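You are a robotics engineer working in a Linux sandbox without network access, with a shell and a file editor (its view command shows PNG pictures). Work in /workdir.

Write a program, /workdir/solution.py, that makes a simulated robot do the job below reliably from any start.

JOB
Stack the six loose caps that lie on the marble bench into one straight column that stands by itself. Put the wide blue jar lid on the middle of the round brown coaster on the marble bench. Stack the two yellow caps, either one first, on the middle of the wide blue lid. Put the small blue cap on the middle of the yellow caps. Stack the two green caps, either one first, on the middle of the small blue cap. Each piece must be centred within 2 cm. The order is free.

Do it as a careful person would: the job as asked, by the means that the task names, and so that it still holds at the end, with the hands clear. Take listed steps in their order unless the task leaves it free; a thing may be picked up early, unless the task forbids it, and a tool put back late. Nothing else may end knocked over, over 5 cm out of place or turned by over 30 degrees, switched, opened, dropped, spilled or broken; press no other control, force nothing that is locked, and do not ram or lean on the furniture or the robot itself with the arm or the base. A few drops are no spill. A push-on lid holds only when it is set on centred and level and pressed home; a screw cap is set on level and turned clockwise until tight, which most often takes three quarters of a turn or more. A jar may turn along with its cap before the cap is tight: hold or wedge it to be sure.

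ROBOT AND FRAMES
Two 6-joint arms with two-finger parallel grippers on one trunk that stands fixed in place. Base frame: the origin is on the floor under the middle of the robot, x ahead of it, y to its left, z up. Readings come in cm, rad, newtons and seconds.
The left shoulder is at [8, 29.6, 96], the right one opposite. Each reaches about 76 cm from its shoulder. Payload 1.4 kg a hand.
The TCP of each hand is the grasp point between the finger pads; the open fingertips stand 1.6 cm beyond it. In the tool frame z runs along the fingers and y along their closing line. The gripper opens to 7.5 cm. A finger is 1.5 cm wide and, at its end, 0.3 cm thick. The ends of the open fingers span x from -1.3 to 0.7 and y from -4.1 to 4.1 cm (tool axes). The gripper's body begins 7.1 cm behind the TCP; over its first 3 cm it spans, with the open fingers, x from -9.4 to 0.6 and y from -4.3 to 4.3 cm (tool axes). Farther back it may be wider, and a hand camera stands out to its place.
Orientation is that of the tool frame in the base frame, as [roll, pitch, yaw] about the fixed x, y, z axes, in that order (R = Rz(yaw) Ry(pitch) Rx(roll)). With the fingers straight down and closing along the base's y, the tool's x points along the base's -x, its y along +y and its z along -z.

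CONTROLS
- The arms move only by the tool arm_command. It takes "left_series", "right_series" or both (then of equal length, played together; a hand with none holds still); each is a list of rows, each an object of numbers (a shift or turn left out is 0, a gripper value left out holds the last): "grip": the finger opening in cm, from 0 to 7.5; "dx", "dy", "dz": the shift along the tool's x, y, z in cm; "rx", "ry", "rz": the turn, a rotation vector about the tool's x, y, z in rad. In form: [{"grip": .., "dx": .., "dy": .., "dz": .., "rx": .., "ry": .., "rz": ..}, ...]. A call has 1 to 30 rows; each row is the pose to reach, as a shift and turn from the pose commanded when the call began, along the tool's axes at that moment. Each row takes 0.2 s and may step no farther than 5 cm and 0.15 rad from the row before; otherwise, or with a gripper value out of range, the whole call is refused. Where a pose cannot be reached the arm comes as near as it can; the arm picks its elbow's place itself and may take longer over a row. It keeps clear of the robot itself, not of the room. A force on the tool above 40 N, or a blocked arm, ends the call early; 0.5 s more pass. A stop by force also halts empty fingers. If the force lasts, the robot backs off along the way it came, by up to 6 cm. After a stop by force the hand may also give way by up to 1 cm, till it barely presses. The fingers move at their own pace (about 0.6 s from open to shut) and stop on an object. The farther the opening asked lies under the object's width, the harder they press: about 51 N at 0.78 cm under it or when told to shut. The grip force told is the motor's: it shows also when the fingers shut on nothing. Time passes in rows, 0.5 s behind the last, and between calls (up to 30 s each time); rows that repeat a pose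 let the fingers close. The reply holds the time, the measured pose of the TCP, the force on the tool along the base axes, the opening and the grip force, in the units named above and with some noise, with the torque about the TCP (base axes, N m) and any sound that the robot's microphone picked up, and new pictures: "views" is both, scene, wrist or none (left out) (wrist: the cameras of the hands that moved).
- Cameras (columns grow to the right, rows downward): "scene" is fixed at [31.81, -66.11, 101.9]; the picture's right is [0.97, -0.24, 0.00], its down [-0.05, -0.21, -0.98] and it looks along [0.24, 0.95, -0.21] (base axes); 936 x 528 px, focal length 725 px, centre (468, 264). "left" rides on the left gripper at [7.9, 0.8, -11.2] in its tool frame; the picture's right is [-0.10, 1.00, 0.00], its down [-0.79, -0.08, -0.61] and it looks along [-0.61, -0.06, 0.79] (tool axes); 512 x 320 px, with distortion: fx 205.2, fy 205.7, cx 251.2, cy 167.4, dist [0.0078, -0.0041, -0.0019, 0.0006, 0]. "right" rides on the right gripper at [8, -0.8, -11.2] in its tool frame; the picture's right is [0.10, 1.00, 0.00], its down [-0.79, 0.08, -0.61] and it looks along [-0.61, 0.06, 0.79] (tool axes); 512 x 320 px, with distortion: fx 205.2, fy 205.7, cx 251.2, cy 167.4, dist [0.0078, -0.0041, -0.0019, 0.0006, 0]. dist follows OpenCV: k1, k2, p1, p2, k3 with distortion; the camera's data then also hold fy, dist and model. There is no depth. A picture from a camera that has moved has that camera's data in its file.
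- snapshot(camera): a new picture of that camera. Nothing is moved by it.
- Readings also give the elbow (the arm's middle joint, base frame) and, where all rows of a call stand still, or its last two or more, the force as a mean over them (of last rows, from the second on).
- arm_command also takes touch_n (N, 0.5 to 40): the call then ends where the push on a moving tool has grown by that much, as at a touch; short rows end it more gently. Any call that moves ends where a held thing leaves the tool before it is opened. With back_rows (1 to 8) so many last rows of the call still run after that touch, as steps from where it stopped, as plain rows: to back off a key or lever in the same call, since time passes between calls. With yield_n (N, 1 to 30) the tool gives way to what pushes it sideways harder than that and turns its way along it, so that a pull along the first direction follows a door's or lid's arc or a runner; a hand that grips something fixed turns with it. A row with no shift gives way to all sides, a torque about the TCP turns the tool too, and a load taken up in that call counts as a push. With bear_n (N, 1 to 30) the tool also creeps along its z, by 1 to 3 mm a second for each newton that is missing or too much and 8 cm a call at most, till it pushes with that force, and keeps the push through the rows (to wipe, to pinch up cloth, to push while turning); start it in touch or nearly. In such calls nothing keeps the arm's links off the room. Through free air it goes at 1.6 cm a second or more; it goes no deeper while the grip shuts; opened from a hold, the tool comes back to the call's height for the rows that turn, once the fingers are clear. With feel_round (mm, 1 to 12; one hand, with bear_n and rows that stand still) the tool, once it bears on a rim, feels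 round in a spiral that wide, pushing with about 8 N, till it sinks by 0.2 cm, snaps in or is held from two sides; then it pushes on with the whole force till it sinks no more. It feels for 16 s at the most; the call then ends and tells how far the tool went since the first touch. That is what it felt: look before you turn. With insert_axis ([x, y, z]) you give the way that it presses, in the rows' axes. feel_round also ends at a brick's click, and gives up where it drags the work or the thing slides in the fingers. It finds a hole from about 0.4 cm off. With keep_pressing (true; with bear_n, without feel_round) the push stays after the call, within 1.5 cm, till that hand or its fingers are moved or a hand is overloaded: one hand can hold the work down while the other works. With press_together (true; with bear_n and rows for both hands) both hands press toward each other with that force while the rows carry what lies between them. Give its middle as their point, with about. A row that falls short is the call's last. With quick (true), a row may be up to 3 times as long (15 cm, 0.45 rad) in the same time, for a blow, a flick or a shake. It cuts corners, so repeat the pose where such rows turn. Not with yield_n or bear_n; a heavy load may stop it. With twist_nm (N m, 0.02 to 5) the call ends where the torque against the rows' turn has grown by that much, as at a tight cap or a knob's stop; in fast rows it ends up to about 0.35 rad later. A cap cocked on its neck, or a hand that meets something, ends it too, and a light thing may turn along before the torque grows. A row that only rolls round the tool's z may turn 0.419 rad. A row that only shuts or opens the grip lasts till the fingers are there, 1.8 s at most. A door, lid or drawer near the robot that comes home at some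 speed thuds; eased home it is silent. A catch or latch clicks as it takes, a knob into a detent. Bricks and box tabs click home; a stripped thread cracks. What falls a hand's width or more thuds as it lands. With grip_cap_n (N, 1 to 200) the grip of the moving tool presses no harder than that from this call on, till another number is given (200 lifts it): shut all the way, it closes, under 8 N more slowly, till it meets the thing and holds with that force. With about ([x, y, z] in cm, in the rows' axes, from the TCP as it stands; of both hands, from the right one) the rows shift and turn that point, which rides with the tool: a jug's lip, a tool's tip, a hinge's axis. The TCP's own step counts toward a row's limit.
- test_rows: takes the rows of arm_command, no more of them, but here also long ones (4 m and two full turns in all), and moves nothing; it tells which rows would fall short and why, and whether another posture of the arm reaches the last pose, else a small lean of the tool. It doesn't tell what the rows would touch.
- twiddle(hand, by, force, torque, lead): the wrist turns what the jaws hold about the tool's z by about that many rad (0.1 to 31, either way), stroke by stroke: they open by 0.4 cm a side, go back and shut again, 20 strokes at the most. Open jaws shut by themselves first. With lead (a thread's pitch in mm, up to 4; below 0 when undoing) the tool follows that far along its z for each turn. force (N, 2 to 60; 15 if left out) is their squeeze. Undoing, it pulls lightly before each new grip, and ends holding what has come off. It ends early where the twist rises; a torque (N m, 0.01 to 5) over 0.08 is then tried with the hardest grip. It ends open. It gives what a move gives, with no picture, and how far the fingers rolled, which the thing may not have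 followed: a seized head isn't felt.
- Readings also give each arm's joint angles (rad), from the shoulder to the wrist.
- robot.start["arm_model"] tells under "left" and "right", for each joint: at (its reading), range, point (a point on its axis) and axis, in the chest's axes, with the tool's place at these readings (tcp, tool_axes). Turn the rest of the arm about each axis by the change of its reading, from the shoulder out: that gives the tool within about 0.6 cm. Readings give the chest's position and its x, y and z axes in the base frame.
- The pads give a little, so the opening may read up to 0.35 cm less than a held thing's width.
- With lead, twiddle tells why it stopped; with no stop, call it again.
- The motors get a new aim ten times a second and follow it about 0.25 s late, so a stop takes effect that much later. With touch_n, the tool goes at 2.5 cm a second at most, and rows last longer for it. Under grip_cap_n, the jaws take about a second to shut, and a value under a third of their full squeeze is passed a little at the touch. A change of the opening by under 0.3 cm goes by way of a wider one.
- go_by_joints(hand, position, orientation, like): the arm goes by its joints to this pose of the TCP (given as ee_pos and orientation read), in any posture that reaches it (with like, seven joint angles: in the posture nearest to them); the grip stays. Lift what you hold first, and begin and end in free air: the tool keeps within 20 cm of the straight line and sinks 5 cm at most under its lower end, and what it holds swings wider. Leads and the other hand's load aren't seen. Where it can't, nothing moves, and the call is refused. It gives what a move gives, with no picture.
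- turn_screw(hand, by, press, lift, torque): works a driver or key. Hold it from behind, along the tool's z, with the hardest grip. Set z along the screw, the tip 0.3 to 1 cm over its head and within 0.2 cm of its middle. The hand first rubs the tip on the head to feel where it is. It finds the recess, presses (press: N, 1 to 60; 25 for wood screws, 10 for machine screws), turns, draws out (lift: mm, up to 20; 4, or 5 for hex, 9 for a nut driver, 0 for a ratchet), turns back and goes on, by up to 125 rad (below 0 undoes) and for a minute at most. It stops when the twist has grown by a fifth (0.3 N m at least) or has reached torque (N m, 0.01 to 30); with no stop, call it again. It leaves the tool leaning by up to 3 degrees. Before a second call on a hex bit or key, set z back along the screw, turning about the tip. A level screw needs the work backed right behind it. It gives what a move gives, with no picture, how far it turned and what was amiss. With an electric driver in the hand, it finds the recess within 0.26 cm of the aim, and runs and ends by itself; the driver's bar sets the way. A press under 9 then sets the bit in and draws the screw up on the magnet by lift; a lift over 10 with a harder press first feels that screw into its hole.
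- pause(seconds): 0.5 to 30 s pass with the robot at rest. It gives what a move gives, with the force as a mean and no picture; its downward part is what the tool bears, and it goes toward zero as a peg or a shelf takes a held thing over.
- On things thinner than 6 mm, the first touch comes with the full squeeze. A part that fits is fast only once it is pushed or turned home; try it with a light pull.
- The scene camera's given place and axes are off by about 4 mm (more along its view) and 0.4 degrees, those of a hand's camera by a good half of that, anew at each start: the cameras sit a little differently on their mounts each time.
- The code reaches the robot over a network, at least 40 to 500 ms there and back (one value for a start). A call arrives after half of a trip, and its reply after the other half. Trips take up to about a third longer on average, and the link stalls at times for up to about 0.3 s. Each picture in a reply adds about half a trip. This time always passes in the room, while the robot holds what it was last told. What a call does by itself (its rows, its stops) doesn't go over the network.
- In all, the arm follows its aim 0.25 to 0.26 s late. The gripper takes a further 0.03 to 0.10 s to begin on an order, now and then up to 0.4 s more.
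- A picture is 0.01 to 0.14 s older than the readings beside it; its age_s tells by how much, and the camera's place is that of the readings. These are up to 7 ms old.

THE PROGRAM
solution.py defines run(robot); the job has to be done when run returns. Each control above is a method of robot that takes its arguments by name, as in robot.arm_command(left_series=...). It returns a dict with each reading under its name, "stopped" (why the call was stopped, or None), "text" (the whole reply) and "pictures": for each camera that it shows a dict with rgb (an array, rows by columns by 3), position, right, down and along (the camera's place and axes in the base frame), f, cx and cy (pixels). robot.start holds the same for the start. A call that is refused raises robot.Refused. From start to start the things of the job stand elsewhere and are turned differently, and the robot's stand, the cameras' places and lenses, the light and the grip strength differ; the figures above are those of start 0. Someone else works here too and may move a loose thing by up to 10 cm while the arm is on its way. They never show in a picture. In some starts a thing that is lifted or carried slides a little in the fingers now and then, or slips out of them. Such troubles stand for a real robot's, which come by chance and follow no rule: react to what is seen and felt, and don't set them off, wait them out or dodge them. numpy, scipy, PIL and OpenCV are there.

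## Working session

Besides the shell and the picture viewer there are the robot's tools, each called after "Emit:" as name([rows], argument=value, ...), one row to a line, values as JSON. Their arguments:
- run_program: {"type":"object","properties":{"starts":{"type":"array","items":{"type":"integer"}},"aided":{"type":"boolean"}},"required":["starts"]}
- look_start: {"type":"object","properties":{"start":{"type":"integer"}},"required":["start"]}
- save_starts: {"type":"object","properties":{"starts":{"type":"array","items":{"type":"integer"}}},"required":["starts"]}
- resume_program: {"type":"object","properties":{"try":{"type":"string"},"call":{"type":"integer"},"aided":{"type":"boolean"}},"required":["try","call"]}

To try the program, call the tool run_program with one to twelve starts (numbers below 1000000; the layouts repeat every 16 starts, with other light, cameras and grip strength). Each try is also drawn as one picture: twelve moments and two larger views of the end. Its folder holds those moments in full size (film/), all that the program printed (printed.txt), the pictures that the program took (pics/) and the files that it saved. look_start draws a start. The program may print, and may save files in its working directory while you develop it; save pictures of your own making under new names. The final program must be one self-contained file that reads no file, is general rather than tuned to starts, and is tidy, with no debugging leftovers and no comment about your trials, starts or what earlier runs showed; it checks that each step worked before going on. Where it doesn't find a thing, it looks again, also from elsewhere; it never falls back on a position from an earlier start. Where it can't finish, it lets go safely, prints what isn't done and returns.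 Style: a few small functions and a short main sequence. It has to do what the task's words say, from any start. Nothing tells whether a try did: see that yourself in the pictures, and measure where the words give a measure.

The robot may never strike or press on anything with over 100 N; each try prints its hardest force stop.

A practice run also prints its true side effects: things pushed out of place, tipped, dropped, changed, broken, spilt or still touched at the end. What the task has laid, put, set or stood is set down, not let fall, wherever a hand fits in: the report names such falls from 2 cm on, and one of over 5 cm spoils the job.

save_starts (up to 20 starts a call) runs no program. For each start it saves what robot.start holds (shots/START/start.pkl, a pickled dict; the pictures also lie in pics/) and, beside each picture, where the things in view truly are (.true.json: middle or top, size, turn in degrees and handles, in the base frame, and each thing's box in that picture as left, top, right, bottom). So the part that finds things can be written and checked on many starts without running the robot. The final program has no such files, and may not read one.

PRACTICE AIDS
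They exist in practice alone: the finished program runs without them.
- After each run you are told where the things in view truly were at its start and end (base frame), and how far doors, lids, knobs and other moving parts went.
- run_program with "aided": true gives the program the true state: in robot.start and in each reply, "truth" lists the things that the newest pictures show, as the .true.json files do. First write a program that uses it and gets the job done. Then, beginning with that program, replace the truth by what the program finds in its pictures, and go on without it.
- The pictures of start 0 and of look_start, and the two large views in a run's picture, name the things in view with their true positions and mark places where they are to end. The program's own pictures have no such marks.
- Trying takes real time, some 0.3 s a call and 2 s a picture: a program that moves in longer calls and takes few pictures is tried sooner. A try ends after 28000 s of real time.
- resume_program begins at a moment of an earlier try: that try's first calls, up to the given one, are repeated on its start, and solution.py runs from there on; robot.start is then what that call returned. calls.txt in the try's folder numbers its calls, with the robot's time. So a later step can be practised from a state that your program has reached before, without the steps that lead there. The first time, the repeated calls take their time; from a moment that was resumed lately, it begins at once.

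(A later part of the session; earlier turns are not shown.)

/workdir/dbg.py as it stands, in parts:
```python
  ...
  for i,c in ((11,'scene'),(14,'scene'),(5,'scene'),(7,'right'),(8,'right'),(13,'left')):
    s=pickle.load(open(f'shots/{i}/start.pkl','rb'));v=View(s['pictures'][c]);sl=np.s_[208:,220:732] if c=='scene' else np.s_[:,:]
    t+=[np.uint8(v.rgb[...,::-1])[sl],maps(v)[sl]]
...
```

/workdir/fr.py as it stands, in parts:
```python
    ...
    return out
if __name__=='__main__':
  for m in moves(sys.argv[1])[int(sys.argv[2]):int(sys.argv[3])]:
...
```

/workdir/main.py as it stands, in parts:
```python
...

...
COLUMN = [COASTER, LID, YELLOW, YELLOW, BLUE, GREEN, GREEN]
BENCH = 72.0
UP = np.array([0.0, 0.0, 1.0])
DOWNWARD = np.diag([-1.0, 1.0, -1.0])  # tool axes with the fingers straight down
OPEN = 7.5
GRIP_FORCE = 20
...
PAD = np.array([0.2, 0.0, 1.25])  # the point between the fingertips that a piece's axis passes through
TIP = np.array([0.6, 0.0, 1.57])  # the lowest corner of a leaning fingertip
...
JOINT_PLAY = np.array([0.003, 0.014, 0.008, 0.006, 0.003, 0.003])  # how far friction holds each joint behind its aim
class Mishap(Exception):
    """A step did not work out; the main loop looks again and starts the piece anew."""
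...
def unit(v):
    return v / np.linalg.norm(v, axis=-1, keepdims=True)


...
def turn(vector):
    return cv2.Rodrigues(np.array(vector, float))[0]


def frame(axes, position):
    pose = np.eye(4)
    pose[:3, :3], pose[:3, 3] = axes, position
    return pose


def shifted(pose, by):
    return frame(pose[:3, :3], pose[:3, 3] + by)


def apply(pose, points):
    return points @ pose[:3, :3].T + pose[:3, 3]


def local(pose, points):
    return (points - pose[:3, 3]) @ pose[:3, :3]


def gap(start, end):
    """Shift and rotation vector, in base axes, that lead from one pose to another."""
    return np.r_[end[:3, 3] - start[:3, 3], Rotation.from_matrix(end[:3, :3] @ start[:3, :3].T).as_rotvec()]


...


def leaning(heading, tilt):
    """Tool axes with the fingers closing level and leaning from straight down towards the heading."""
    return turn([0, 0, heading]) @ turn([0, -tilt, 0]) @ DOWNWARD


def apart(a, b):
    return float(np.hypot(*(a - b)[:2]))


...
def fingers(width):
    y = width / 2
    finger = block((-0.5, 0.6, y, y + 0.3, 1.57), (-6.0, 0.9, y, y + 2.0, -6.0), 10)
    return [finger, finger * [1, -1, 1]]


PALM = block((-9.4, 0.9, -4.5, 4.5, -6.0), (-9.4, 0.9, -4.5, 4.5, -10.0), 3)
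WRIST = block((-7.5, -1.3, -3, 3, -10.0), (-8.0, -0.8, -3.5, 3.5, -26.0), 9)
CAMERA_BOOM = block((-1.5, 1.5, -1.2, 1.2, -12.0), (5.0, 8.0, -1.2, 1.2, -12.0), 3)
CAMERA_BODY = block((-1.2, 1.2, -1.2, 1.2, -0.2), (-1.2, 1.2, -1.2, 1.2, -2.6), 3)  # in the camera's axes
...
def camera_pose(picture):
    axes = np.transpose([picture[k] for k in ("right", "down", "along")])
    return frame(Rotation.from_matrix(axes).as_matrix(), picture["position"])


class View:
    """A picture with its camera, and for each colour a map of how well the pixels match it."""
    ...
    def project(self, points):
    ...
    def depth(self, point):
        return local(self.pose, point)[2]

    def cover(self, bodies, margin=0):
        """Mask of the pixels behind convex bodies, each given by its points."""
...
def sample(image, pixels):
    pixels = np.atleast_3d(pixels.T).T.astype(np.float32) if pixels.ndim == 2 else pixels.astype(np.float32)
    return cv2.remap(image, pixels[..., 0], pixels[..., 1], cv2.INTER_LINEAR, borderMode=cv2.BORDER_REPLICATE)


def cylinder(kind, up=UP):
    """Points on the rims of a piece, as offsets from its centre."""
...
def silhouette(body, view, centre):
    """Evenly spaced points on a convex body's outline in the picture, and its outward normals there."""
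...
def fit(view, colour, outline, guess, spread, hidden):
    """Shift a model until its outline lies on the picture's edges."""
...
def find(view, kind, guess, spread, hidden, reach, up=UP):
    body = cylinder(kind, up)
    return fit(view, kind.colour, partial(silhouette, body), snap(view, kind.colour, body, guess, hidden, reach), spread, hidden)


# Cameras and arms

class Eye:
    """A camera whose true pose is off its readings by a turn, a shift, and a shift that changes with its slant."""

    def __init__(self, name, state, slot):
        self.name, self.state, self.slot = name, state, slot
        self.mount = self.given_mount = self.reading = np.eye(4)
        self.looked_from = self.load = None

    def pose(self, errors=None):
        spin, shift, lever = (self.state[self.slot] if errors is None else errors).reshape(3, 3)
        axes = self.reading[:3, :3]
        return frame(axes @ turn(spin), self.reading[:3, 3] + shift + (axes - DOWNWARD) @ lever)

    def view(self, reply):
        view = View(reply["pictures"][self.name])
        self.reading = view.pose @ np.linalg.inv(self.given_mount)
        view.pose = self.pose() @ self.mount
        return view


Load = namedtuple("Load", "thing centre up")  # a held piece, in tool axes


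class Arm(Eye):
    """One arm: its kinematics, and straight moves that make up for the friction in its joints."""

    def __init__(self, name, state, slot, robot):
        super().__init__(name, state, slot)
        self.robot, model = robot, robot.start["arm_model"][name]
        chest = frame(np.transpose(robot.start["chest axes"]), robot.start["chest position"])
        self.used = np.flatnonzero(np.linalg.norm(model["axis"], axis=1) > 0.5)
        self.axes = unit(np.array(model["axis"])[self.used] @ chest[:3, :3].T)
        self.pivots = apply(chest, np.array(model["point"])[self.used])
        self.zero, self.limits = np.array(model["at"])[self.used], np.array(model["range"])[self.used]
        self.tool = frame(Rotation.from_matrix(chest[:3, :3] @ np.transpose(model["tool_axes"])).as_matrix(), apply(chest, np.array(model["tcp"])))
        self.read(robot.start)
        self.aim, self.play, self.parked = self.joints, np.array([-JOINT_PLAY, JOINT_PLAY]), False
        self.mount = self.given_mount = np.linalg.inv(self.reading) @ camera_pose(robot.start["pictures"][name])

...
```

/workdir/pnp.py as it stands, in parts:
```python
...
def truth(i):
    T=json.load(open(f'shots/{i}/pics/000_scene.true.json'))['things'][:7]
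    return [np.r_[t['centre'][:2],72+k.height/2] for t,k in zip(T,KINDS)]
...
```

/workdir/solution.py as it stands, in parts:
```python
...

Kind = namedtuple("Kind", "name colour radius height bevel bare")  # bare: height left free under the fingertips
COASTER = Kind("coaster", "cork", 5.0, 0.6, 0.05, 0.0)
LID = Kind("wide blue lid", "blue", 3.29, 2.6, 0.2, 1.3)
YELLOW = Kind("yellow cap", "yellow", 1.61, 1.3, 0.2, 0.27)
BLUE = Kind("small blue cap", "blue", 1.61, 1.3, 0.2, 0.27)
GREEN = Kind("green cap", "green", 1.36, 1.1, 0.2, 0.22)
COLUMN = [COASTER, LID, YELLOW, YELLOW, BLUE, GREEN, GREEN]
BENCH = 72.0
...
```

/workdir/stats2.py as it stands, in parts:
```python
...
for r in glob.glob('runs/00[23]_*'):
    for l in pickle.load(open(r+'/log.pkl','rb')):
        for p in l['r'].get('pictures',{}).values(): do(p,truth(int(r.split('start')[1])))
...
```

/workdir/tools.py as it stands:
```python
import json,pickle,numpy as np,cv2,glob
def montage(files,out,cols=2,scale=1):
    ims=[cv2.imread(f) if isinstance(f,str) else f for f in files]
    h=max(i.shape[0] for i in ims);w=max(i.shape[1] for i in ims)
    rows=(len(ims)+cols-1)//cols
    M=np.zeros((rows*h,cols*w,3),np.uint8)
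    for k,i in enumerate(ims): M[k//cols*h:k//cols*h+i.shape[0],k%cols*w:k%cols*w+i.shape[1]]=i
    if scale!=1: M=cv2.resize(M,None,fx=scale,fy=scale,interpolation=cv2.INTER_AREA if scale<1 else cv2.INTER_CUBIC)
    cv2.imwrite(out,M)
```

```bash
cd /workdir && cp main.py main_v1.py && python3 - <<'E'
s=open('main.py').read()
head=s[:s.index('# Cameras and arms')]
tail='''# Cameras and arms

class Eye:
    """A camera whose true pose is off its readings by a turn, a shift, and a shift that changes with its slant."""

    def __init__(self, name, state, slot):
        self.name, self.state, self.slot = name, state, slot
        self.mount = self.given_mount = self.reading = np.eye(4)
        self.looked_from = self.load = None

    def pose(self, errors=None):
        spin, shift, lever = (self.state[self.slot] if errors is None else errors).reshape(3, 3)
        axes = self.reading[:3, :3]
        return frame(axes @ turn(spin), self.reading[:3, 3] + shift + (axes - DOWNWARD) @ lever)

    def view(self, reply):
        view = View(reply["pictures"][self.name])
        self.reading = view.pose @ np.linalg.inv(self.given_mount)
        view.pose = self.pose() @ self.mount
        return view


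Load = namedtuple("Load", "thing centre up")  # a held piece, in tool axes


class Arm(Eye):
    """One arm: its kinematics, and straight moves that make up for the friction in its joints."""

    def __init__(self, name, state, slot, robot):
        super().__init__(name, state, slot)
        self.robot, model = robot, robot.start["arm_model"][name]
        chest = frame(np.transpose(robot.start["chest axes"]), robot.start["chest position"])
        self.used = np.flatnonzero(np.linalg.norm(model["axis"], axis=1) > 0.5)
        self.axes = unit(np.array(model["axis"])[self.used] @ chest[:3, :3].T)
        self.pivots = apply(chest, np.array(model["point"])[self.used])
        self.zero, self.limits = np.array(model["at"])[self.used], np.array(model["range"])[self.used]
        self.tool = frame(Rotation.from_matrix(chest[:3, :3] @ np.transpose(model["tool_axes"])).as_matrix(), apply(chest, np.array(model["tcp"])))
        self.read(robot.start)
        self.aim, self.play, self.parked = self.joints, np.array([-JOINT_PLAY, JOINT_PLAY]), False
        self.mount = self.given_mount = np.linalg.inv(self.reading) @ camera_pose(robot.start["pictures"][name])

    def read(self, reply):
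        self.joints = np.array(reply[f"{self.name}_joint angles"])[self.used]
        self.width = reply[f"{self.name}_grip_width"]
        self.reading = self.forward(self.joints)[0]

    def bulk(self):
        """The convex parts of the hand other than the fingers, as points in tool axes."""
        return [PALM, WRIST, CAMERA_BOOM, apply(self.mount, CAMERA_BODY)]

    def shape(self):
        """All convex parts of the hand as it is now, its load included."""
        load = [self.load.centre + cylinder(self.load.thing.kind, self.load.up)] if self.load else []
        return self.bulk() + fingers(self.width) + load

    def heading(self, point):
        return np.arctan2(*(point - self.pivots[0])[1::-1])

    def forward(self, joints):
        """The tool's pose as it would be read at these joint angles, and its Jacobian."""
        pose, lines = np.eye(4), []
        for axis, pivot, angle in zip(self.axes, self.pivots, joints - self.zero):
            lines.append((pose[:3, :3] @ axis, apply(pose, pivot)))
            rotation = turn(axis * angle)
            pose = pose @ frame(rotation, pivot - rotation @ pivot)
        pose = pose @ self.tool
        axes, pivots = np.transpose(lines, (1, 0, 2))
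        return pose, np.vstack([np.cross(axes, pose[:3, 3] - pivots).T, axes.T])

    def inverse(self, reading, joints, least_elbow=0.28):
        """Joint angles near the given ones for this reading, with the elbow still bent, and whether they get there."""
        low, high = self.limits[:, 0] + 0.03, self.limits[:, 1] - 0.03
        low[2] = least_elbow
        for _ in range(15):
            now, jacobian = self.forward(joints)
            error = gap(now, reading)
            if np.abs(error * [1, 1, 1, 30, 30, 30]).max() < 0.003:
                return joints, True
            step = np.linalg.lstsq(jacobian, error, rcond=None)[0]
            joints = np.clip(joints + step / max(1, np.abs(step).max() / 0.5), low, high)
        return joints, False

    def reading_for(self, pose):
        spin, shift, lever = self.state[self.slot].reshape(3, 3)
        axes = pose[:3, :3] @ turn(-spin)
        return frame(axes, pose[:3, 3] - shift - (axes - DOWNWARD) @ lever)

    def reaches(self, pose, least_elbow):
        return self.inverse(self.reading_for(pose), self.zero, least_elbow)[1]

    def call(self, control, **arguments):
        try:
            reply = getattr(self.robot, control)(**arguments)
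        except self.robot.Refused as refusal:
            reply = {"stopped": refusal}
        else:
            self.read(reply)
        if reply["stopped"]:
            self.aim = self.joints
            raise Mishap(f"the {self.name} arm stopped: {reply['stopped']}")

    def move(self, pose, stride=2.0):
        """Go straight to a true pose. Each joint is aimed beyond its path by its play, in the way it turns."""
        start, end, aimed = self.reading, self.reading_for(pose), self.forward(self.aim)[0]
        length, angle = np.linalg.norm(gap(start, end).reshape(2, 3), axis=1)
        count = int(min(max(length / stride, angle / 0.07) + 1, 30))
        joints, lead, rows = self.joints, self.aim - self.joints, []
        for share in np.arange(1, count + 1) / count:
            step = self.inverse(between(start, end, share), joints)[0] - joints
            joints, lead = joints + step, np.clip(lead + 10 * step, *self.play)
            row = gap(aimed, self.forward(joints + lead)[0]).reshape(2, 3) @ aimed[:3, :3]
            rows.append(dict(zip(("dx", "dy", "dz", "rx", "ry", "rz"), row.ravel().tolist())))
        self.aim, self.parked = joints + lead, False
        self.call("arm_command", **{f"{self.name}_series": rows})
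        if stride == FINE:
            turning = np.array([step < -JOINT_PLAY / 2, step > JOINT_PLAY / 2])
            self.play += 0.25 * turning * np.clip(self.aim - self.joints - self.play, -0.008, 0.008)

    def miss(self, pose):
        return gap(self.pose(), pose)[:3]

    def grip(self, width):
        self.call("arm_command", **{f"{self.name}_series": [{"grip": float(width)}] * 2}, grip_cap_n=GRIP_FORCE)

    def grips(self, kind):
        return abs(self.width - 2 * kind.radius + 0.15) < 0.45

    def fix_aim(self):
        """Command the present pose outright, in free air, so that the aim is known again."""
        like = np.zeros(7)
        like[self.used] = self.aim = self.joints
        orientation = Rotation.from_matrix(self.reading[:3, :3]).as_euler("xyz")
        self.call("go_by_joints", hand=self.name, position=self.reading[:3, 3].tolist(), orientation=orientation.tolist(), like=like.tolist())


# What is where

class Thing:
    def __init__(self, kind, state, slot):
        self.kind, self.state, self.slot = kind, state, slot
        self.mapped = False  # it has a place on the map
        self.present = False  # and was there when that place was last in sight
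        self.seen = None  # in the last picture: found, not found, or (None) hidden

    @property
    def centre(self):
        return self.state[self.slot].copy()

    @property
    def top(self):
        return self.centre[2] + self.kind.height / 2

    def body(self):
        return self.centre + cylinder(self.kind)

    def lies_on(self, other, within):
        return abs(self.top - self.kind.height - other.top) < 0.55 and apart(self.centre, other.centre) < within


class World:
    """The map of the things and the errors of the three cameras, kept in one Kalman filter."""

    def __init__(self, robot):
        self.robot, self.state = robot, np.zeros(27 + 3 * len(COLUMN))
        self.scene = Eye("scene", self.state, np.arange(9))
        self.arms = [Arm(name, self.state, np.arange(9) + start, robot) for name, start in (("left", 9), ("right", 18))]
        self.things = [Thing(kind, self.state, np.arange(3) + 27 + 3 * i) for i, kind in enumerate(COLUMN)]
        self.cov = np.diag(np.repeat([0.007, 0.5, 0] + [0.05, 0.6, 1.5] * 2 + [1] * len(COLUMN), 3) ** 2)
        self.ground = []  # places where things lay at first, and so on the bench

    def standing(self):
        return [thing for thing in self.things if thing.present]

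    def unheld(self):
        return [thing for thing in self.things if not any(arm.load and arm.load.thing is thing for arm in self.arms)]

    def missing(self):
        return [thing for thing in self.unheld() if not thing.present]

    def column(self):
        """The coaster and the pieces that stand centred on it in the right order."""
        column = [thing for thing in self.things[:1] if thing.present]
        for level, kind in enumerate(COLUMN[1:], 1):
            for piece in self.standing():
                if len(column) == level and piece.kind is kind:
                    bears = any(other.lies_on(piece, kind.radius) for other in self.standing())
                    if piece.lies_on(column[-1], column[-1].kind.leeway + 0.3 * bears):
                        column.append(piece)
        return column

    def put(self, thing, centre, across, vertical):
        self.state[thing.slot] = centre
        thing.mapped = thing.present = True
        self.cov[thing.slot, :] = self.cov[:, thing.slot] = 0
        self.cov[thing.slot, thing.slot] = np.square([across, across, vertical])

    def expect(self, eye, thing):
        """The thing's centre in the camera's axes, and how that changes with the state."""
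        def measure(values):
            return local(eye.pose(values[:9]) @ eye.mount, values[9:])
        slots = np.r_[eye.slot, thing.slot]
        values, slope = self.state[slots], np.zeros((3, len(self.state)))
        expected = measure(values)
        slope[:, slots] = np.transpose([(measure(values + 1e-4 * e) - expected) / 1e-4 for e in np.eye(12)])
        return expected, slope

    def update(self, eye, view, thing, found):
        """Take a fit into the filter unless it contradicts it."""
        measured, axes = local(view.pose, found.centre), view.pose[:3, :3]
        pixel = measured[2] / view.focal[0]
        noise = np.linalg.inv(axes.T @ found.information @ axes + 1e-3 * np.eye(3)) + (0.4 * pixel + 0.02) ** 2 * np.eye(3)
        noise += np.outer(measured, measured) * (0.012 + 0.3 * pixel / thing.kind.radius) ** 2
        expected, slope = self.expect(eye, thing)
        total, surprise = slope @ self.cov @ slope.T + noise, measured - expected
        if surprise @ np.linalg.solve(total, surprise) > 25:
            return False
        gain = self.cov @ slope.T @ np.linalg.inv(total)
        self.state += gain @ surprise
        self.cov -= gain @ total @ gain.T
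        view.pose = eye.pose() @ eye.mount
        return True

    def hidden(self, eye, view, thing, centre):
        """Mask of what the hands and the other things cover or could be mistaken for."""
        distance = np.linalg.norm(local(view.pose, centre))
        others = [t.body() for t in self.standing() if t is not thing and t.seen is not False
                  and (t.kind.colour == thing.kind.colour or np.linalg.norm(local(view.pose, t.centre)) < distance)]
        hands = [view.cover([apply(arm.pose(), part) for part in arm.shape()], 2 if arm is eye else 8) for arm in self.arms]
        return np.max([view.cover(others, 2)] + hands, 0)

    def track(self, eye, view, thing):
        """Look for a thing where the map has it: True if there, False if not, None if it can't be seen from here."""
        expected, slope = self.expect(eye, thing)
        if expected[2] < thing.kind.radius + 3 or (abs(expected[:2] / expected[2]) * view.focal > view.middle).any():
            return None
        doubt = np.sqrt(np.diag(slope @ self.cov @ slope.T)[:2].max()) * view.focal[0] / expected[2]
        hidden, area = self.hidden(eye, view, thing, thing.centre), view.cover([thing.body()]) > 0
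        found = find(view, thing.kind, thing.centre, 1 + expected[2] / 40, hidden, int(np.clip(3 * doubt, 4, 40)))
        if found.visible < 0.3:
            return None
        if found.agreeing > 0.5 and self.update(eye, view, thing, found):
            thing.present = True
            return True
        if doubt < 5 and hidden[area].mean() < 0.5 and view.match[thing.kind.colour][area & (hidden == 0)].mean() < 0.1:
            thing.present = False
        return False

    def resting_places(self, view, thing, pixel):
        """Where a thing seen at this pixel could lie, on the bench or on another thing; each with the doubt in its height."""
        origin, ray = view.pose[:3, 3], view.ray(pixel)
        others = [t for t in self.standing() if t is not thing and thing.kind is not COASTER]
        for base in [None] + others if ray[2] < -0.15 else []:
            centre = origin + ray * ((base.top if base else BENCH) + thing.kind.height / 2 - origin[2]) / ray[2]
            if base and apart(centre, base.centre) < base.kind.radius:
                yield centre, 0.2
            elif not base and 25 < centre[0] < 90 and abs(centre[1]) < 50:
                yield centre, 0.4 if any(apart(centre, t.centre) < t.kind.radius + thing.kind.radius for t in others) else 0.02

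    def search(self, eye, view, thing):
        """Look for a thing all over the bench, among the patches of its colour that nothing else accounts for."""
        kind, hits = thing.kind, []
        taken = [t.body() for t in self.standing() if t.kind.colour == kind.colour and t.seen is not False]
        taken += [apply(arm.pose(), arm.shape()[-1]) for arm in self.arms if arm.load]
        patches = (cv2.GaussianBlur(view.match[kind.colour], (0, 0), 1) > 0.5) & (view.cover(taken, 3) == 0)
        _, _, stats, middles = cv2.connectedComponentsWithStats(patches.astype(np.uint8))
        for area, pixel in zip(stats[1:, 4], middles[1:]):
            for centre, vertical in self.resting_places(view, thing, pixel) if area > 20 else []:
                whole = view.cover([centre + cylinder(kind)]).sum()
                if 0.25 * whole < area < 2.3 * whole:
                    found = find(view, kind, centre, 3, self.hidden(eye, view, thing, centre), int(0.5 * np.sqrt(whole)))
                    misfit = abs(view.depth(found.centre) / view.depth(centre) - 1)
                    if found.visible > 0.45 and found.agreeing > 0.6 and misfit < 0.12:
                        hits.append((found.agreeing * np.sqrt(found.visible) - 3 * misfit, centre, vertical, found))
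        if hits:
            _, centre, vertical, found = max(hits, key=lambda hit: hit[0])
            self.put(thing, centre, 4, vertical)
            self.update(eye, view, thing, found)
        return bool(hits)

    def follow_load(self, arm, view):
        """Measure how the held piece sits between the fingers now."""
        thing, centre, up = arm.load
        pose = arm.pose()
        hidden = view.cover([t.body() for t in self.standing() if t.kind.colour == thing.kind.colour], 1)
        found = find(view, thing.kind, apply(pose, centre), 0.3, hidden, 12, pose[:3, :3] @ up)
        if found.agreeing > 0.5:
            arm.load = Load(thing, local(pose, found.centre), up)

    def take_in(self, eye, reply):
        view = eye.view(reply)
        if eye.looked_from is not None and eye is not self.scene:
            way = gap(eye.looked_from, eye.reading)
            far = np.linalg.norm(way[:3]) + 25 * np.linalg.norm(way[3:])
            self.cov[eye.slot, eye.slot] += np.repeat([0.001 + 0.00015 * far, 0.04 + 0.004 * far, 0], 3) ** 2
        eye.looked_from = eye.reading
        if eye.load:
            self.follow_load(eye, view)
        things = sorted(self.unheld(), key=lambda t: (t.kind is not LID, -t.kind.radius))
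        for thing in things:
            thing.seen = None
        for thing in things:
            thing.seen = thing.mapped and self.track(eye, view, thing)
        for thing in things:
            if thing.seen is False or not thing.present:
                thing.seen = self.search(eye, view, thing)

    def look(self, *eyes):
        """Take a picture with each of these cameras; gives the things that one of them found."""
        seen = set()
        for eye in eyes:
            self.take_in(eye, self.robot.snapshot(camera=eye.name))
            seen |= {thing for thing in self.standing() if thing.seen}
        return seen


# Planning

def opening(kind):
    return min(OPEN, 2 * kind.radius + 2.4)


def above(pose, height):
    """The pose this much higher on the slanting line of approach, along which all joints keep turning one way."""
    return shifted(pose, height * (UP - 0.6 * unit(pose[:3, 2] * [1, 1, 0])))


def grasp_pose(kind, centre, axes):
    """The tool's pose that takes a piece at this place by its sides, with the fingertips clear of what it lies on."""
    return frame(axes, centre - np.r_[(axes @ PAD)[:2], (axes @ TIP)[2] + kind.height / 2 - kind.bare])


def release_pose(load, place, axes):
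    """The tool's pose in which the held piece just touches down at this place."""
    slant = np.hypot(*(axes @ load.up)[:2])
    return frame(axes, place + slant * load.thing.kind.radius * 0.8 * UP - axes @ load.centre)


def clearance(poses, parts, things):
    """Least distance from the hand's parts to the bench or the things, each taken as solid down to the bench."""
    points = np.vstack([apply(pose, part) for pose in poses for part in parts])
    gaps = [np.maximum(points[:, 2] - t.top, np.hypot(*(points - t.centre)[:, :2].T) - t.kind.radius).min() for t in things]
    return min(gaps + [points[:, 2].min() - BENCH])


def stance(world, arm, thing, pose_with, place, tilt, least_elbow):
    """Tool axes with this tilt in which the arm can hold the thing at this place without touching another, or None."""
    others = [t for t in world.standing() if t is not thing]
    for swing in np.radians([0, 12, -12, 25, -25, 40, -40, 55, -55, 75, -75]):
        pose = pose_with(place, leaning(arm.heading(place) + swing, tilt))
        path = [above(pose, height) for height in (0, 1, 2, HOVER)]
        if clearance(path, arm.bulk(), others) > 0.8 and clearance(path, fingers(opening(thing.kind)), others) > -0.2 + 0.35 * (thing.present):
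            if arm.reaches(pose, least_elbow):
                return pose[:3, :3]
            if swing == 0:
                break
    return None


def setting_stance(world, arm, load, place, slant, least_elbow):
    level = np.arctan2(-load.up[0], -load.up[2])
    return stance(world, arm, load.thing, partial(release_pose, load), place, level + slant, least_elbow)


def plan_move(world, thing, source, target):
    """The arm and tool axes, with the least tilt, to take a piece from one place so that it can be set down at another."""
    for least_elbow, slant in EFFORTS:
        for tilt in np.radians(np.arange(22, 65, 3)):
            for arm in sorted(world.arms, key=lambda arm: (arm.parked, apart(arm.pivots[0], target))):
                load = Load(thing, local(grasp_pose(thing.kind, source, leaning(0, tilt)), source), leaning(0, tilt)[2])
                if setting_stance(world, arm, load, target, slant, least_elbow) is not None:
                    axes = stance(world, arm, thing, partial(grasp_pose, thing.kind), source, tilt, least_elbow)
                    if axes is not None:
                        return arm, axes
    return None


def free_spots(world, thing):
    """Places on the bench with room around them, nearest to the thing first."""
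    ground = cv2.convexHull(np.float32(world.ground)[:, :2].copy())
    (x0, y0), (x1, y1) = ground.min((0, 1)), ground.max((0, 1))
    spots = [np.array([x, y, BENCH + thing.kind.height / 2]) for x in np.arange(x0, x1, 4) for y in np.arange(y0, y1, 4)
             if cv2.pointPolygonTest(ground, (float(x), float(y)), False) >= 0]
    spots = [s for s in spots if all(apart(s, t.centre) > t.kind.radius + thing.kind.radius + 3.5 for t in world.standing())]
    return sorted(spots, key=lambda s: apart(s, thing.centre))


def within_reach(world, point):
    """The point itself, or one up to 1.2 cm nearer to an arm where it lies at the very end of the reach."""
    for inward in np.arange(0, 1.3, 0.2):
        for arm in sorted(world.arms, key=lambda arm: -apart(arm.pivots[0], point)):
            near = point + inward * unit((arm.pivots[0] - point) * [1, 1, 0])
            if arm.reaches(grasp_pose(GREEN, near + 8 * UP, leaning(arm.heading(point), 0.98)), 0.5):
                return near
    return near


def column_place(world, column):
    """Where the centre of the next piece belongs."""
    axis = np.mean([t.centre for t in column[1:]], 0) if column[1:] else within_reach(world, column[0].centre)
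    return np.r_[axis[:2], column[-1].top + COLUMN[len(column)].height / 2]


def in_the_way(world, column):
    """The loose pieces that lie where the next piece belongs, the topmost first."""
    room = COLUMN[len(column)].radius + 0.3
    return sorted((t for t in world.standing() if t.top > column[-1].top + 0.4 and apart(t.centre, column[-1].centre) < room + t.kind.radius),
                  key=lambda t: -t.top)


def destinations(world, thing):
    """Places for a piece, the best first: the column if it is its turn, else bench spots from which it can get there."""
    column = world.column()
    due = column and thing.kind is COLUMN[len(column)] and set(in_the_way(world, column)) <= {thing}
    if due:
        yield column_place(world, column), column
    for spot in free_spots(world, thing)[:10]:
        if not due or plan_move(world, thing, spot, column_place(world, column)):
            yield spot, None
    if not thing.present:
        yield from ((spot, None) for spot in free_spots(world, thing))


# Motions

def cross(world, arm, pose):
    """Go to the pose along the lowest way that passes clear of everything."""
    now = arm.pose()
    for height in np.arange(min(now[2, 3], pose[2, 3]), 105, 0.5):
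        start, end = (shifted(p, max(0, height - p[2, 3]) * UP) for p in (now, pose))
        if clearance([between(start, end, share) for share in np.linspace(0, 1, 25)], arm.shape(), world.standing()) > 1.8:
            break
    if start[2, 3] > now[2, 3]:
        arm.move(start, stride=1.2)
    arm.move(end)
    if end[2, 3] > pose[2, 3]:
        arm.move(pose, stride=1.2)


def park(world, arm):
    if not arm.parked:
        place = arm.pivots[0] * [1, 1.2, 0] + [27, 0, 101]
        cross(world, arm, frame(leaning(arm.heading(place), 0.35), place))
        arm.fix_aim()
        arm.parked = True


def travel(world, arm, pose):
    for other in world.arms:
        if other is not arm:
            park(world, other)
    cross(world, arm, pose)


def overlook(world, arm, point, height, tilt):
    """Bring the hand's camera to where it looks down on the bench around a point."""
    heading = arm.heading(point)
    reach = np.clip(apart(point, arm.pivots[0]) - 13, 30, 50)
    place = arm.pivots[0] * [1, 1, 0] + [reach * np.cos(heading), reach * np.sin(heading), BENCH + height]
    travel(world, arm, frame(leaning(heading, tilt), place))


def calibrate(world, arm):
    """Find the camera's true mount from the fingertips, and the arm's errors from two looks at the bench."""
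    known = [t.centre for t in world.standing()]
    replies, fits = [], []
    for height, tilt in ((19, 0.3), (14, 0.75)):
        overlook(world, arm, np.mean(known, 0) if known else np.array([55.0, 0, 0]), height, tilt)
        replies.append(world.robot.snapshot(camera=arm.name))
    for reply in replies + [world.robot.start]:
        view = View(reply["pictures"][arm.name])
        view.pose = arm.mount
        fits.append(fit(view, "dark", partial(fingertips, arm.width), np.zeros(3), 1.0, view.cover([])))
    best = max(fits, key=lambda found: found.agreeing)
    if best.agreeing > 0.6:
        arm.mount = shifted(arm.mount, -best.centre)
    for reply in replies:
        world.take_in(arm, reply)


def watch(world, *eyes):
    """Look, and make sure that nothing has been moved; gives the things seen."""
    before = {thing: thing.centre for thing in world.standing()}
    seen = world.look(*eyes)
    for thing, place in before.items():
        if not thing.present or np.linalg.norm(thing.centre - place) > 1.5:
            raise Mishap(f"the {thing.kind.name} is not where it was")
    return seen


def pick_up(world, arm, thing, axes):
    kind = thing.kind

    def goal():
        return grasp_pose(kind, thing.centre, axes)
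    travel(world, arm, above(goal(), HOVER))
    arm.grip(opening(kind))
    watch(world, world.scene, arm)
    arm.move(above(goal(), kind.height - kind.bare + 0.9), FINE)
    if thing not in watch(world, arm):
        raise Mishap(f"the {kind.name} is not seen in front of the fingers")
    for attempt in range(5):
        arm.move(goal(), FINE)
        watch(world, arm)
        if (np.abs(arm.miss(goal())) < np.array([0.25, 0.25, 0.2]) + 0.06 * attempt).all():
            break
        arm.move(above(goal(), 1.0), FINE)
    else:
        raise Mishap(f"the hand does not line up with the {kind.name}")
    arm.grip(0)
    pose = arm.pose()
    if not arm.grips(kind):
        raise Mishap(f"the fingers closed to {arm.width} cm and not on the {kind.name}")
    arm.load = Load(thing, local(pose, thing.centre) * [1, 0, 1], unit(pose[2, :3] * [1, 0, 1]))
    thing.mapped = thing.present = False
    arm.move(shifted(pose, 2.2 * UP), stride=0.8)
    world.look(arm)


def set_down(world, arm, axes, place):
    """Set the held piece down with its centre at place(), which follows the map."""
    thing = arm.load.thing

    def goal():
        return release_pose(arm.load, place(), axes)
    travel(world, arm, above(goal(), HOVER))
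    watch(world, world.scene, arm)
    for height in (2.0, 0.9):
        arm.move(above(goal(), height), FINE)
        watch(world, arm)
    for attempt in range(5):
        arm.move(above(goal(), -0.08), FINE)
        if np.hypot(*arm.miss(goal())[:2]) < 0.27 + 0.05 * attempt:
            break
        arm.move(above(goal(), 0.9), FINE)
    else:
        raise Mishap(f"the {thing.kind.name} does not line up with its place")
    if arm.miss(goal())[2] < -0.15:
        arm.move(shifted(goal(), -0.08 * UP), FINE)
    world.put(thing, np.r_[apply(arm.pose(), arm.load.centre)[:2], place()[2]], 0.4, 0.05)
    arm.load = None
    arm.grip(opening(thing.kind))
    arm.move(above(arm.pose(), 2.0), stride=0.8)
    arm.move(above(arm.pose(), 3.0))
    if thing not in watch(world, world.scene, arm):
        raise Mishap(f"the {thing.kind.name} is not seen where it was set down")


def fetch(world):
    """Pick up the piece that is due, or first one that lies in its way."""
    column = world.column()
    if not column:
        raise Mishap("the coaster is not in sight")
    kind = COLUMN[len(column)]
    due = sorted((t for t in world.standing() if t.kind is kind and t not in column), key=lambda t: apart(t.centre, column[0].centre))
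    for thing in in_the_way(world, column)[:1] or due:
        thing = max((t for t in world.standing() if t is thing or t.lies_on(thing, t.kind.radius + thing.kind.radius)), key=lambda t: t.top)
        for place, _ in destinations(world, thing):
            plan = plan_move(world, thing, thing.centre, place)
            if plan:
                return pick_up(world, plan[0], thing, plan[1])
    raise Mishap(f"no {kind.name} can be reached" if due else f"no {kind.name} is in sight")


def deliver(world, arm, places):
    """Set the held piece down at the first of these places that the arm can get it to."""
    for place, column in places:
        for slant in np.radians([0, 3, 6, 9, 12]):
            axes = setting_stance(world, arm, arm.load, place, slant, 0.38)
            if axes is not None:
                return set_down(world, arm, axes, partial(column_place, world, column) if column else place.copy)
    raise Mishap(f"there is no place for the {arm.load.thing.kind.name}")


def put_aside(world):
    for arm in world.arms:
        if arm.load:
            deliver(world, arm, [(spot, None) for spot in free_spots(world, arm.load.thing)])


def recover(world):
    """Lift the hands clear and look afresh; for what is still missing, look from other sides as well."""
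    for arm in world.arms:
        if not arm.parked:
            if not (arm.load and arm.grips(arm.load.thing.kind)):
                arm.load = None
                arm.grip(max(arm.width, opening(YELLOW)))
            if arm.pose()[2, 3] < BENCH + 15:
                arm.move(above(arm.pose(), 2.5), stride=1.2)
            arm.fix_aim()
            world.look(world.scene, arm)
    if world.missing():
        put_aside(world)
    for side in (0, 12, -12):
        for arm in world.arms:
            if world.missing():
                overlook(world, arm, np.mean(world.ground or [[55, 0, 0]], 0) + [0, side, 0], 20 - abs(side) / 2, 0.3 + abs(side) / 40)
                world.look(world.scene, arm)


def prepare(world):
    world.take_in(world.scene, world.robot.start)
    for arm in world.arms:
        park(world, arm)
    for arm in world.arms:
        calibrate(world, arm)
    world.ground = [thing.centre for thing in world.standing()]


def build(world):
    """Stack the pieces, clear the hands, and see that the column still stands."""
    while len(world.column()) < len(COLUMN):
        if not any(arm.load for arm in world.arms):
            fetch(world)
        arm = next(arm for arm in world.arms if arm.load)
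        deliver(world, arm, destinations(world, arm.load.thing))
    for arm in world.arms:
        park(world, arm)
    watch(world, world.scene)


def run(robot):
    world = World(robot)
    for attempt in range(10):
        try:
            if attempt:
                recover(world)
            if not world.ground:
                prepare(world)
            build(world)
            break
        except Mishap as mishap:
            print(f"{mishap}; looking again")
    print("Done." if len(world.column()) == len(COLUMN) else "Not done.")
'''
s=head+tail
s=s.replace('''Kind = namedtuple("Kind", "name colour radius height bevel bare")  # bare: height left free under the fingertips
COASTER = Kind("coaster", "cork", 5.0, 0.6, 0.05, 0.0)
LID = Kind("wide blue lid", "blue", 3.29, 2.6, 0.2, 1.3)
YELLOW = Kind("yellow cap", "yellow", 1.61, 1.3, 0.2, 0.27)
BLUE = Kind("small blue cap", "blue", 1.61, 1.3, 0.2, 0.27)
GREEN = Kind("green cap", "green", 1.36, 1.1, 0.2, 0.22)
''','''# bare: the height left free under the fingertips; leeway: how far off centre the next piece may stand on it
Kind = namedtuple("Kind", "name colour radius height bevel bare leeway")
COASTER = Kind("coaster", "cork", 5.0, 0.6, 0.05, 0.0, 1.55)
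LID = Kind("wide blue lid", "blue", 3.29, 2.6, 0.2, 1.3, 0.9)
YELLOW = Kind("yellow cap", "yellow", 1.61, 1.3, 0.2, 0.27, 0.7)
BLUE = Kind("small blue cap", "blue", 1.61, 1.3, 0.2, 0.27, 0.7)
GREEN = Kind("green cap", "green", 1.36, 1.1, 0.2, 0.22, 0.7)
''')
s=s.replace('''GRIP_FORCE = 20
''','''GRIP_FORCE = 20
HOVER = 3.6  # the height over a goal from which the hand closes in on it
FINE = 0.9  # the length of a row on that way
EFFORTS = ((0.8, 0), (0.5, 0), (0.5, 0.07), (0.45, 0.15))  # least bend of the elbow, and slant of a piece as it is set down
''')
s=s.replace('''def leaning(heading, tilt):''','''def between(start, end, share):
    way = share * gap(start, end)
    return frame(turn(way[3:]) @ start[:3, :3], start[:3, 3] + way[:3])


def leaning(heading, tilt):''')
open('main.py','w').write(s)
E
cat > dev.py <<'E'

# ---- development harness ----
import pickle, time, traceback, copy
np.set_printoptions(precision=2, suppress=True, linewidth=200)
_run = run
DEV = dict(log=[], n=0, out=[], t=0, looks=[])
def say(*a): DEV['out'].append(' '.join(str(x) for x in a))
class Logger:
    def __init__(s, robot): s.r = robot; s.start = robot.start; s.Refused = robot.Refused
    def __getattr__(s, name):
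        f = getattr(s.r, name)
        def call(**k):
            r = f(**k); DEV['n'] += 1; DEV['log'].append((name, k, r)); DEV['t'] = r.get('time_s') or DEV['t']
            if r.get('stopped') or 'sound' in r.get('text', ''): say('  !!', DEV['n'], name, r.get('stopped'), [l for l in r['text'].split('\n') if 'sound' in l])
            return r
        return call
def _wrap(cls, name, before=None, after=None):
    f = getattr(cls, name) if cls else globals()[name]
    def g(*a, **k):
        if before: before(*a, **k)
        r = f(*a, **k)
        if after: after(r, *a, **k)
        return r
    setattr(cls, name, g) if cls else globals().__setitem__(name, g)
def _short(t): return {'coaster': 'C', 'wide blue lid': 'L', 'yellow cap': 'Y', 'small blue cap': 'B', 'green cap': 'G'}[t.kind.name]
def _map(w): return ' '.join(f'{_short(t)}{t.centre}' for t in w.standing())
def _before_look(w, eye, reply):
    idx = next((i + 1 for i, l in enumerate(DEV['log']) if l[2] is reply), 0)
    DEV['looks'].append(dict(n=idx, eye=eye.name, state=w.state.copy(), cov=w.cov.copy(), ground=list(w.ground),
        things=[{k: v for k, v in vars(t).items() if k not in ('kind', 'state', 'slot')} for t in w.things],
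        eyes={e.name: dict(mount=e.mount, reading=e.reading, looked_from=e.looked_from, width=getattr(e, 'width', 0), joints=getattr(e, 'joints', 0), parked=getattr(e, 'parked', 0),
                           load=e.load and (w.things.index(e.load.thing), e.load.centre, e.load.up)) for e in w.arms + [w.scene]}))
    DEV['found'] = []
def _after_look(r, w, eye, reply):
    held = [a.load.thing for a in w.arms if a.load]
    s = ''.join('^' if t in held else _short(t) if t.seen else '!' if not t.present else '.' if t.seen is None else _short(t).lower() for t in w.things)
    ld = '' if not eye.load else f'load {eye.load.centre} pitch {np.degrees(np.arctan2(-eye.load.up[0], -eye.load.up[2])):.0f} w {eye.width}'
    tr = ''
    if eye.load and reply.get('truth'):
        c = apply(eye.pose(), eye.load.centre); T = min((t for t in reply['truth'] if t['name'] == 'lid'), key=lambda t: np.linalg.norm(c - t['centre']))
        tr = f"est-true {c - T['centre']} tilt {T['tilt']}"
    say(f"  look#{DEV['looks'][-1]['n']} {eye.name} {s} {eye.pose()[:3, 3] if eye.name != 'scene' else ''} {ld} {tr} {' '.join(DEV['found'])}")
_wrap(World, 'take_in', before=_before_look, after=_after_look)
_wrap(World, 'search', after=lambda r, w, e, v, t: r and DEV['found'].append(f'found {_short(t)}{t.centre}'))
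_wrap(Arm, 'move', after=lambda r, a, pose, stride=2.0: stride == FINE and say(f"    mv#{DEV['n']} miss {np.round(a.miss(pose) * 10)} q3 {a.joints[2]:.2f}"))
_wrap(Arm, 'grip', after=lambda r, a, w: say(f"    grip#{DEV['n']} {w:.1f} -> {a.width}"))
def _tilt(a, A, p): return f'tilt {np.degrees(np.arccos(-A[2, 2])):.0f} swing {np.degrees(np.arctan2(A[1, 2], A[0, 2]) - a.heading(p)):.0f}'
_wrap(None, 'pick_up', before=lambda w, a, t, A: say(f"PICK #{DEV['n']} t={DEV['t']} {t.kind.name} {t.centre} {a.name} {_tilt(a, A, t.centre)}"))
_wrap(None, 'set_down', before=lambda w, a, A, p: say(f"SET #{DEV['n']} {p()} {_tilt(a, A, p())}"), after=lambda r, w, *a: say('MAP', len(w.column()), _map(w)))
_wrap(None, 'calibrate', after=lambda r, w, a: say('CAL', a.name, np.degrees(w.state[a.slot][:3]), w.state[a.slot][3:], 'mount', a.mount[:3, 3]))
_wrap(Mishap, '__init__', before=lambda m, text: say('MISHAP', DEV['n'], text))
def run(robot):
    t0 = time.process_time()
    try: _run(Logger(robot))
    except Exception: say(traceback.format_exc()); print(traceback.format_exc())
    finally:
        say('END', DEV['t'], 'cpu', round(time.process_time() - t0))
        open('trace.txt', 'w').write('\n'.join(DEV['out']) + '\n')
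        for _, _, r in DEV['log']:
            for p in r.get('pictures', {}).values(): p['rgb'] = cv2.imencode('.png', p['rgb'])[1]
        pickle.dump((robot.start, DEV['log']), open('log.pkl', 'wb')); pickle.dump(DEV['looks'], open('looks.pkl', 'wb'))
E
cat > t7.py <<'E'
import pickle,types,json,sys,time
from main import *
np.set_printoptions(precision=2,suppress=True,linewidth=200)
for i in map(int,sys.argv[1:]):
    s=pickle.load(open(f'shots/{i}/start.pkl','rb'));w=World(types.SimpleNamespace(start=s));T=[t['centre'] for t in json.load(open(f'shots/{i}/pics/000_scene.true.json'))['things'][:7]]
    o=[]
    for eye in [w.scene]+w.arms:
        w.take_in(eye,s);o.append(''.join('X' if t.seen else '!' if not t.present else '.' if t.seen is None else '-' for t in w.things)+' %.2f'%max(min(apart(t.centre,np.array(c)) for c in T) for t in w.standing()))
    t0=time.time();P=[]
    w.ground=[t.centre for t in w.standing()]
    if w.missing(): print(i,o);continue
    for t in w.things[1:]:
        c=w.column();place=column_place(w,c)
        p=plan_move(w,t,t.centre,place)
        P.append(p and p[0].name[0]+str(round(np.degrees(np.arccos(-p[1][2,2])))));w.put(t,place,.1,.1)
    print(i,o,P,'in %.1f'%apart(w.things[0].centre,w.things[1].centre),round(time.time()-t0,1))
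E
python3 t7.py $(seq 0 15); cat main.py dev.py > solution.py
```

```text
0 ['XXXXXXX 1.93', '.XXXXXX 0.93', '.X.XXXX 0.85'] ['l49', 'l49', 'l52', None, 'l52', 'l52'] in 0.0 2.0
1 ['XXXXXXX 1.11', 'XX.XX.X 1.27', '.X..XXX 0.28'] ['l52', 'l52', 'l52', None, 'l52', 'l49'] in 0.0 1.0
2 ['XXXXXXX 2.24', 'XX.XXXX 1.69', '.XXXXXX 0.35'] ['l43', 'l43', 'l43', 'l49', 'l43', 'l43'] in 0.0 0.3
3 ['XXXXXXX 1.37', 'XXXXX.. 0.59', 'XXXXXXX 0.65'] ['r37', 'l43', 'r34', 'r34', 'r34', 'r37'] in 0.0 0.2
4 ['XXXXXXX 1.34', '.X.XXXX 1.29', '.X.XXXX 1.31'] ['l49', 'l49', 'l49', 'l52', 'l49', 'l49'] in 0.0 0.5
5 ['XXX!XXX 1.43', 'XX.XXXX 0.21', 'XXXXXXX 0.19'] ['r46', 'l52', 'r46', 'r46', 'r46', 'r46'] in 0.0 0.4
6 ['XXXXXXX 1.71', '.XXXXXX 0.52', 'XXX.XXX 0.62'] ['r55', 'r49', 'l52', 'r52', 'r52', 'r52'] in 0.0 1.0
7 ['XXXXXXX 2.84', 'XX-XX.. 0.82', 'XXXXXXX 0.84'] ['r49', 'r49', 'r49', 'r49', 'r49', 'r49'] in 0.0 0.4
8 ['XXXXXXX 2.26', 'XXXXXXX 0.50', 'XXXXXXX 0.47'] ['l25', 'l25', 'r22', 'r22', 'r22', 'r22'] in 0.0 0.0
9 ['XXXXXXX 1.61', '.XXXXXX 0.75', '.XXXXXX 0.88'] ['l37', 'l37', 'l37', 'r40', 'l37', 'l37'] in 0.0 0.2
10 ['XXXXXXX 2.25', 'XXXXXXX 0.74', 'XXXXXXX 0.65'] ['r31', 'l43', 'r31', 'r31', 'r34', 'r34'] in 0.0 0.2
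11 ['XXXXXXX 1.33', 'XXXXXXX 0.46', 'XXXXXXX 0.40'] ['r22', 'l28', 'r22', 'r22', 'r22', 'r22'] in 0.0 0.0
12 ['XXXXXXX 1.54', 'XX-X... 0.34', '.X!XX.X 0.45']
13 ['XXXXXXX 1.62', '.XX..XX 0.34', 'XX..XXX 0.50'] ['l37', 'l37', 'l37', 'r40', 'l37', 'l37'] in 0.0 0.2
14 ['XXXXXXX 1.43', 'XX.XXXX 0.52', 'XX..XXX 0.52'] ['r55', None, 'r49', 'r49', 'r49', 'r49'] in 0.0 1.3
15 ['XXXXXXX 1.32', 'XXX-XXX 0.49', 'XXXXXXX 0.51'] ['l25', 'r22', 'l25', 'r22', 'r25', 'r25'] in 0.0 0.1
```

```bash
cd /workdir && python3 - <<'E'
s=open('main.py').read()
s=s.replace('''        pixel = measured[2] / view.focal[0]
        noise = np.linalg.inv(axes.T @ found.information @ axes + 1e-3 * np.eye(3)) + (0.4 * pixel + 0.02) ** 2 * np.eye(3)
        noise += np.outer(measured, measured) * (0.012 + 0.3 * pixel / thing.kind.radius) ** 2
''','''        noise = np.linalg.inv(axes.T @ found.information @ axes + 1e-3 * np.eye(3)) + (0.02 + 0.002 * measured[2]) ** 2 * np.eye(3)
        noise += np.outer(measured, measured) * (0.001 * measured[2] * (1 + 1.5 / thing.kind.radius)) ** 2
''')
s=s.replace('''        for thing in things:
            thing.seen = None
''','''        for thing in things:
            thing.seen = None
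            self.cov[thing.slot[:2], thing.slot[:2]] += 0.02 ** 2
''')
open('main.py','w').write(s)
E
cat > dbg.py <<'E'
"""dbg.py RUN n1 n2 ... : redo these looks with the present main.py and draw them"""
import pickle,types,json,sys,time,glob
import main
from main import *
from tools import montage
np.set_printoptions(precision=2,suppress=True,linewidth=200)
def maps(v):
    m=v.match;return np.uint8(np.clip(m['blue'][...,None]*[255,80,0]+m['green'][...,None]*[0,255,0]+m['yellow'][...,None]*[0,255,255]+m['cork'][...,None]*[0,0,255],0,255))
def load(run):
    d=glob.glob(f'runs/{run}*')[0] if not run.startswith('runs') else run
    s,log=pickle.load(open(d+'/log.pkl','rb'));looks=pickle.load(open(d+'/looks.pkl','rb'))
    return s,log,looks
def reply_of(s,log,n):
    if n==0: return s
    r=dict(log[n-1][2]);r['pictures']={k:dict(p,rgb=cv2.imdecode(p['rgb'],1)) for k,p in r['pictures'].items()};return r
def world_at(s,L):
    w=World(types.SimpleNamespace(start=s));w.state[:]=L['state'];w.cov=L['cov'].copy();w.ground=L['ground']
    for t,d in zip(w.things,L['things']): vars(t).update(d)
    for e in w.arms+[w.scene]:
        d=dict(L['eyes'][e.name]);ld=d.pop('load');vars(e).update(d);e.load=ld and Load(w.things[ld[0]],ld[1],ld[2])
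    return w,{e.name:e for e in w.arms+[w.scene]}[L['eye']]
def redo(w,eye,reply,verbose=True,zoom=3):
    rec=[];of=main.find
    def f(view,kind,guess,spread,hidden,reach,up=UP):
        r=of(view,kind,guess,spread,hidden,reach,up);body=cylinder(kind,up)
        p,n=silhouette(body,view,r.centre);px=view.project(p)
        rec.append((kind,view.project(silhouette(body,view,guess)[0]),px,sample(hidden,px)[0]>=.5,r,view))
        if verbose: print('   ',kind.name,'guess',guess,'fit-guess',r.centre-guess,'vis %.2f agr %.2f reach %d'%(r.visible,r.agreeing,reach),'depth %.3f'%(view.depth(r.centre)/view.depth(guess)))
        return r
    main.find=f
    try: w.take_in(eye,reply)
    finally: main.find=of
    v=View(reply['pictures'][eye.name]);ims=[]
    for base in (np.uint8(np.clip(v.rgb[...,::-1]*(150/max(np.median(v.rgb.max(2)),90)),0,255)),maps(v)):
        im=cv2.resize(base,None,fx=zoom,fy=zoom,interpolation=cv2.INTER_CUBIC)
        for kind,g,px,hid,r,_ in rec:
            for q,h in zip(px,hid): cv2.circle(im,tuple(np.int32((q+.5)*zoom*16)),16,(255,0,255) if h else (255,255,255) if r.agreeing>.5 else (0,0,255),-1,shift=4)
        ims.append(im)
    return ims,rec
def code(w):
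    held=[a.load.thing for a in w.arms if a.load]
    return ''.join('^' if t in held else 'X' if t.seen else '!' if not t.present else '.' if t.seen is None else '-' for t in w.things)
if __name__=='__main__':
    s,log,looks=load(sys.argv[1]);T=[]
    for n in map(int,sys.argv[2:]):
        L=next(l for l in looks if l['n']==n);w,eye=world_at(s,L);print('look',n,eye.name)
        ims,rec=redo(w,eye,reply_of(s,log,n),zoom=2);print('  ->',code(w))
        T+=[im[416:,360:1384] if eye.name=='scene' else im for im in ims]
    montage(T,'v/a.png',2,.9 if len(T)>2 else 1)
E
cat > t10.py <<'E'
from dbg import *
s=pickle.load(open(f'shots/12/start.pkl','rb'));w=World(types.SimpleNamespace(start=s));T=[]
w.take_in(w.scene,s)
for e in w.arms:
    ims,_=redo(w,e,s,zoom=2);T+=ims;print(code(w))
montage(T,'v/a.png',2,.8)
E
python3 t10.py; python3 t7.py $(seq 0 15) | cut -c1-70;  cat main.py dev.py > solution.py
```

```text
    wide blue lid guess [48.28 19.38 73.3 ] fit-guess [ 1.01 -0.64 -0.37] vis 1.00 agr 1.00 reach 36 depth 1.024
    coaster guess [70.57  4.29 72.3 ] fit-guess [-0.41  1.17  0.18] vis 1.00 agr 0.78 reach 10 depth 0.992
    yellow cap guess [60.1  19.34 72.65] fit-guess [-1.15 -2.07 -0.58] vis 1.00 agr 0.27 reach 9 depth 0.997
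    yellow cap guess [45.32  8.22 72.65] fit-guess [ 0.57 -1.64 -0.62] vis 0.80 agr 1.00 reach 10 depth 1.024
XX-X...
    wide blue lid guess [48.2  19.44 73.3 ] fit-guess [0.24 3.13 1.92] vis 1.00 agr 1.00 reach 31 depth 0.974
    coaster guess [70.5  4.7 72.3] fit-guess [ 0.34 -2.57  0.68] vis 0.11 agr 0.57 reach 11 depth 0.994
    yellow cap guess [60.11 19.84 72.65] fit-guess [-2.14  0.7  -1.6 ] vis 1.00 agr 0.00 reach 11 depth 1.000
    yellow cap guess [45.26  8.6  72.65] fit-guess [ 0.92  1.39 -1.75] vis 1.00 agr 0.95 reach 10 depth 1.049
    small blue cap guess [ 60.18 -10.02  72.65] fit-guess [ 2.11 -0.12 -1.23] vis 1.00 agr 1.00 reach 10 depth 1.046
    green cap guess [45.13 -2.13 72.55] fit-guess [-0.94  0.08 -0.7 ] vis 0.12 agr 0.00 reach 6 depth 1.000
    green cap guess [ 50.15 -10.13  72.55] fit-guess [ 0.26  0.2  -0.63] vis 1.00 agr 1.00 reach 5 depth 1.016
.X!XX.X
0 ['XXXXXXX 0.58', '.XXXXXX 0.32', '.X.XXXX 0.29'] ['l55', 'l52', 'l52
1 ['XXXXXXX 1.33', 'XX.XX.X 0.88', '.X..XXX 0.62'] ['l52', 'l52', 'l52
2 ['XXXXXXX 0.48', 'XX.XXXX 0.38', '.XXXXXX 0.15'] ['l43', 'l43', 'l43
3 ['XXXXXXX 0.67', 'XXXXX.. 0.41', 'XXXXXXX 0.45'] ['r37', 'l40', 'r34
4 ['XXXXXXX 1.06', '.X.XXXX 0.64', '.X.XXXX 0.82'] ['l46', 'l46', 'l46
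5 ['XXX!XXX 0.59', 'XXX!XXX 0.40', 'XXX!XXX 0.20']
6 ['XXXXXXX 0.64', '.XXXXXX 0.30', 'XXX.XXX 0.35'] ['r55', 'r49', 'l52
7 ['XXXXXXX 1.13', 'XX-XX.. 0.66', 'XXXXXXX 0.79'] ['r49', 'r49', 'r49
8 ['XXXXXXX 0.32', 'XXXXXXX 0.27', 'XXXXXXX 0.25'] ['l25', 'l25', 'r22
9 ['XXXXXXX 0.91', '.XXXXXX 0.41', '.XXXXXX 0.48'] ['r37', 'r37', 'l37
10 ['XXXXXXX 0.65', 'XXXXXXX 0.52', 'XXXXXXX 0.46'] ['r31', 'l43', 'r3
11 ['XXXXXXX 0.59', 'XXXXXXX 0.57', 'XXXXXXX 0.46'] ['r22', 'l25', 'r2
12 ['XXXXXXX 0.69', 'XX-X... 0.71', '.X!XX.X 0.12']
13 ['XXXXXXX 0.45', '.XX..XX 0.43', 'XX..XXX 0.46'] ['l34', 'l34', 'l3
14 ['XXXXXXX 1.07', 'XX.XXXX 0.22', 'XX..XXX 0.22'] ['r52', None, 'r52
15 ['XXXXXXX 1.05', 'XXX.XXX 0.20', 'XXXXXXX 0.25'] ['l22', 'r22', 'l2
```

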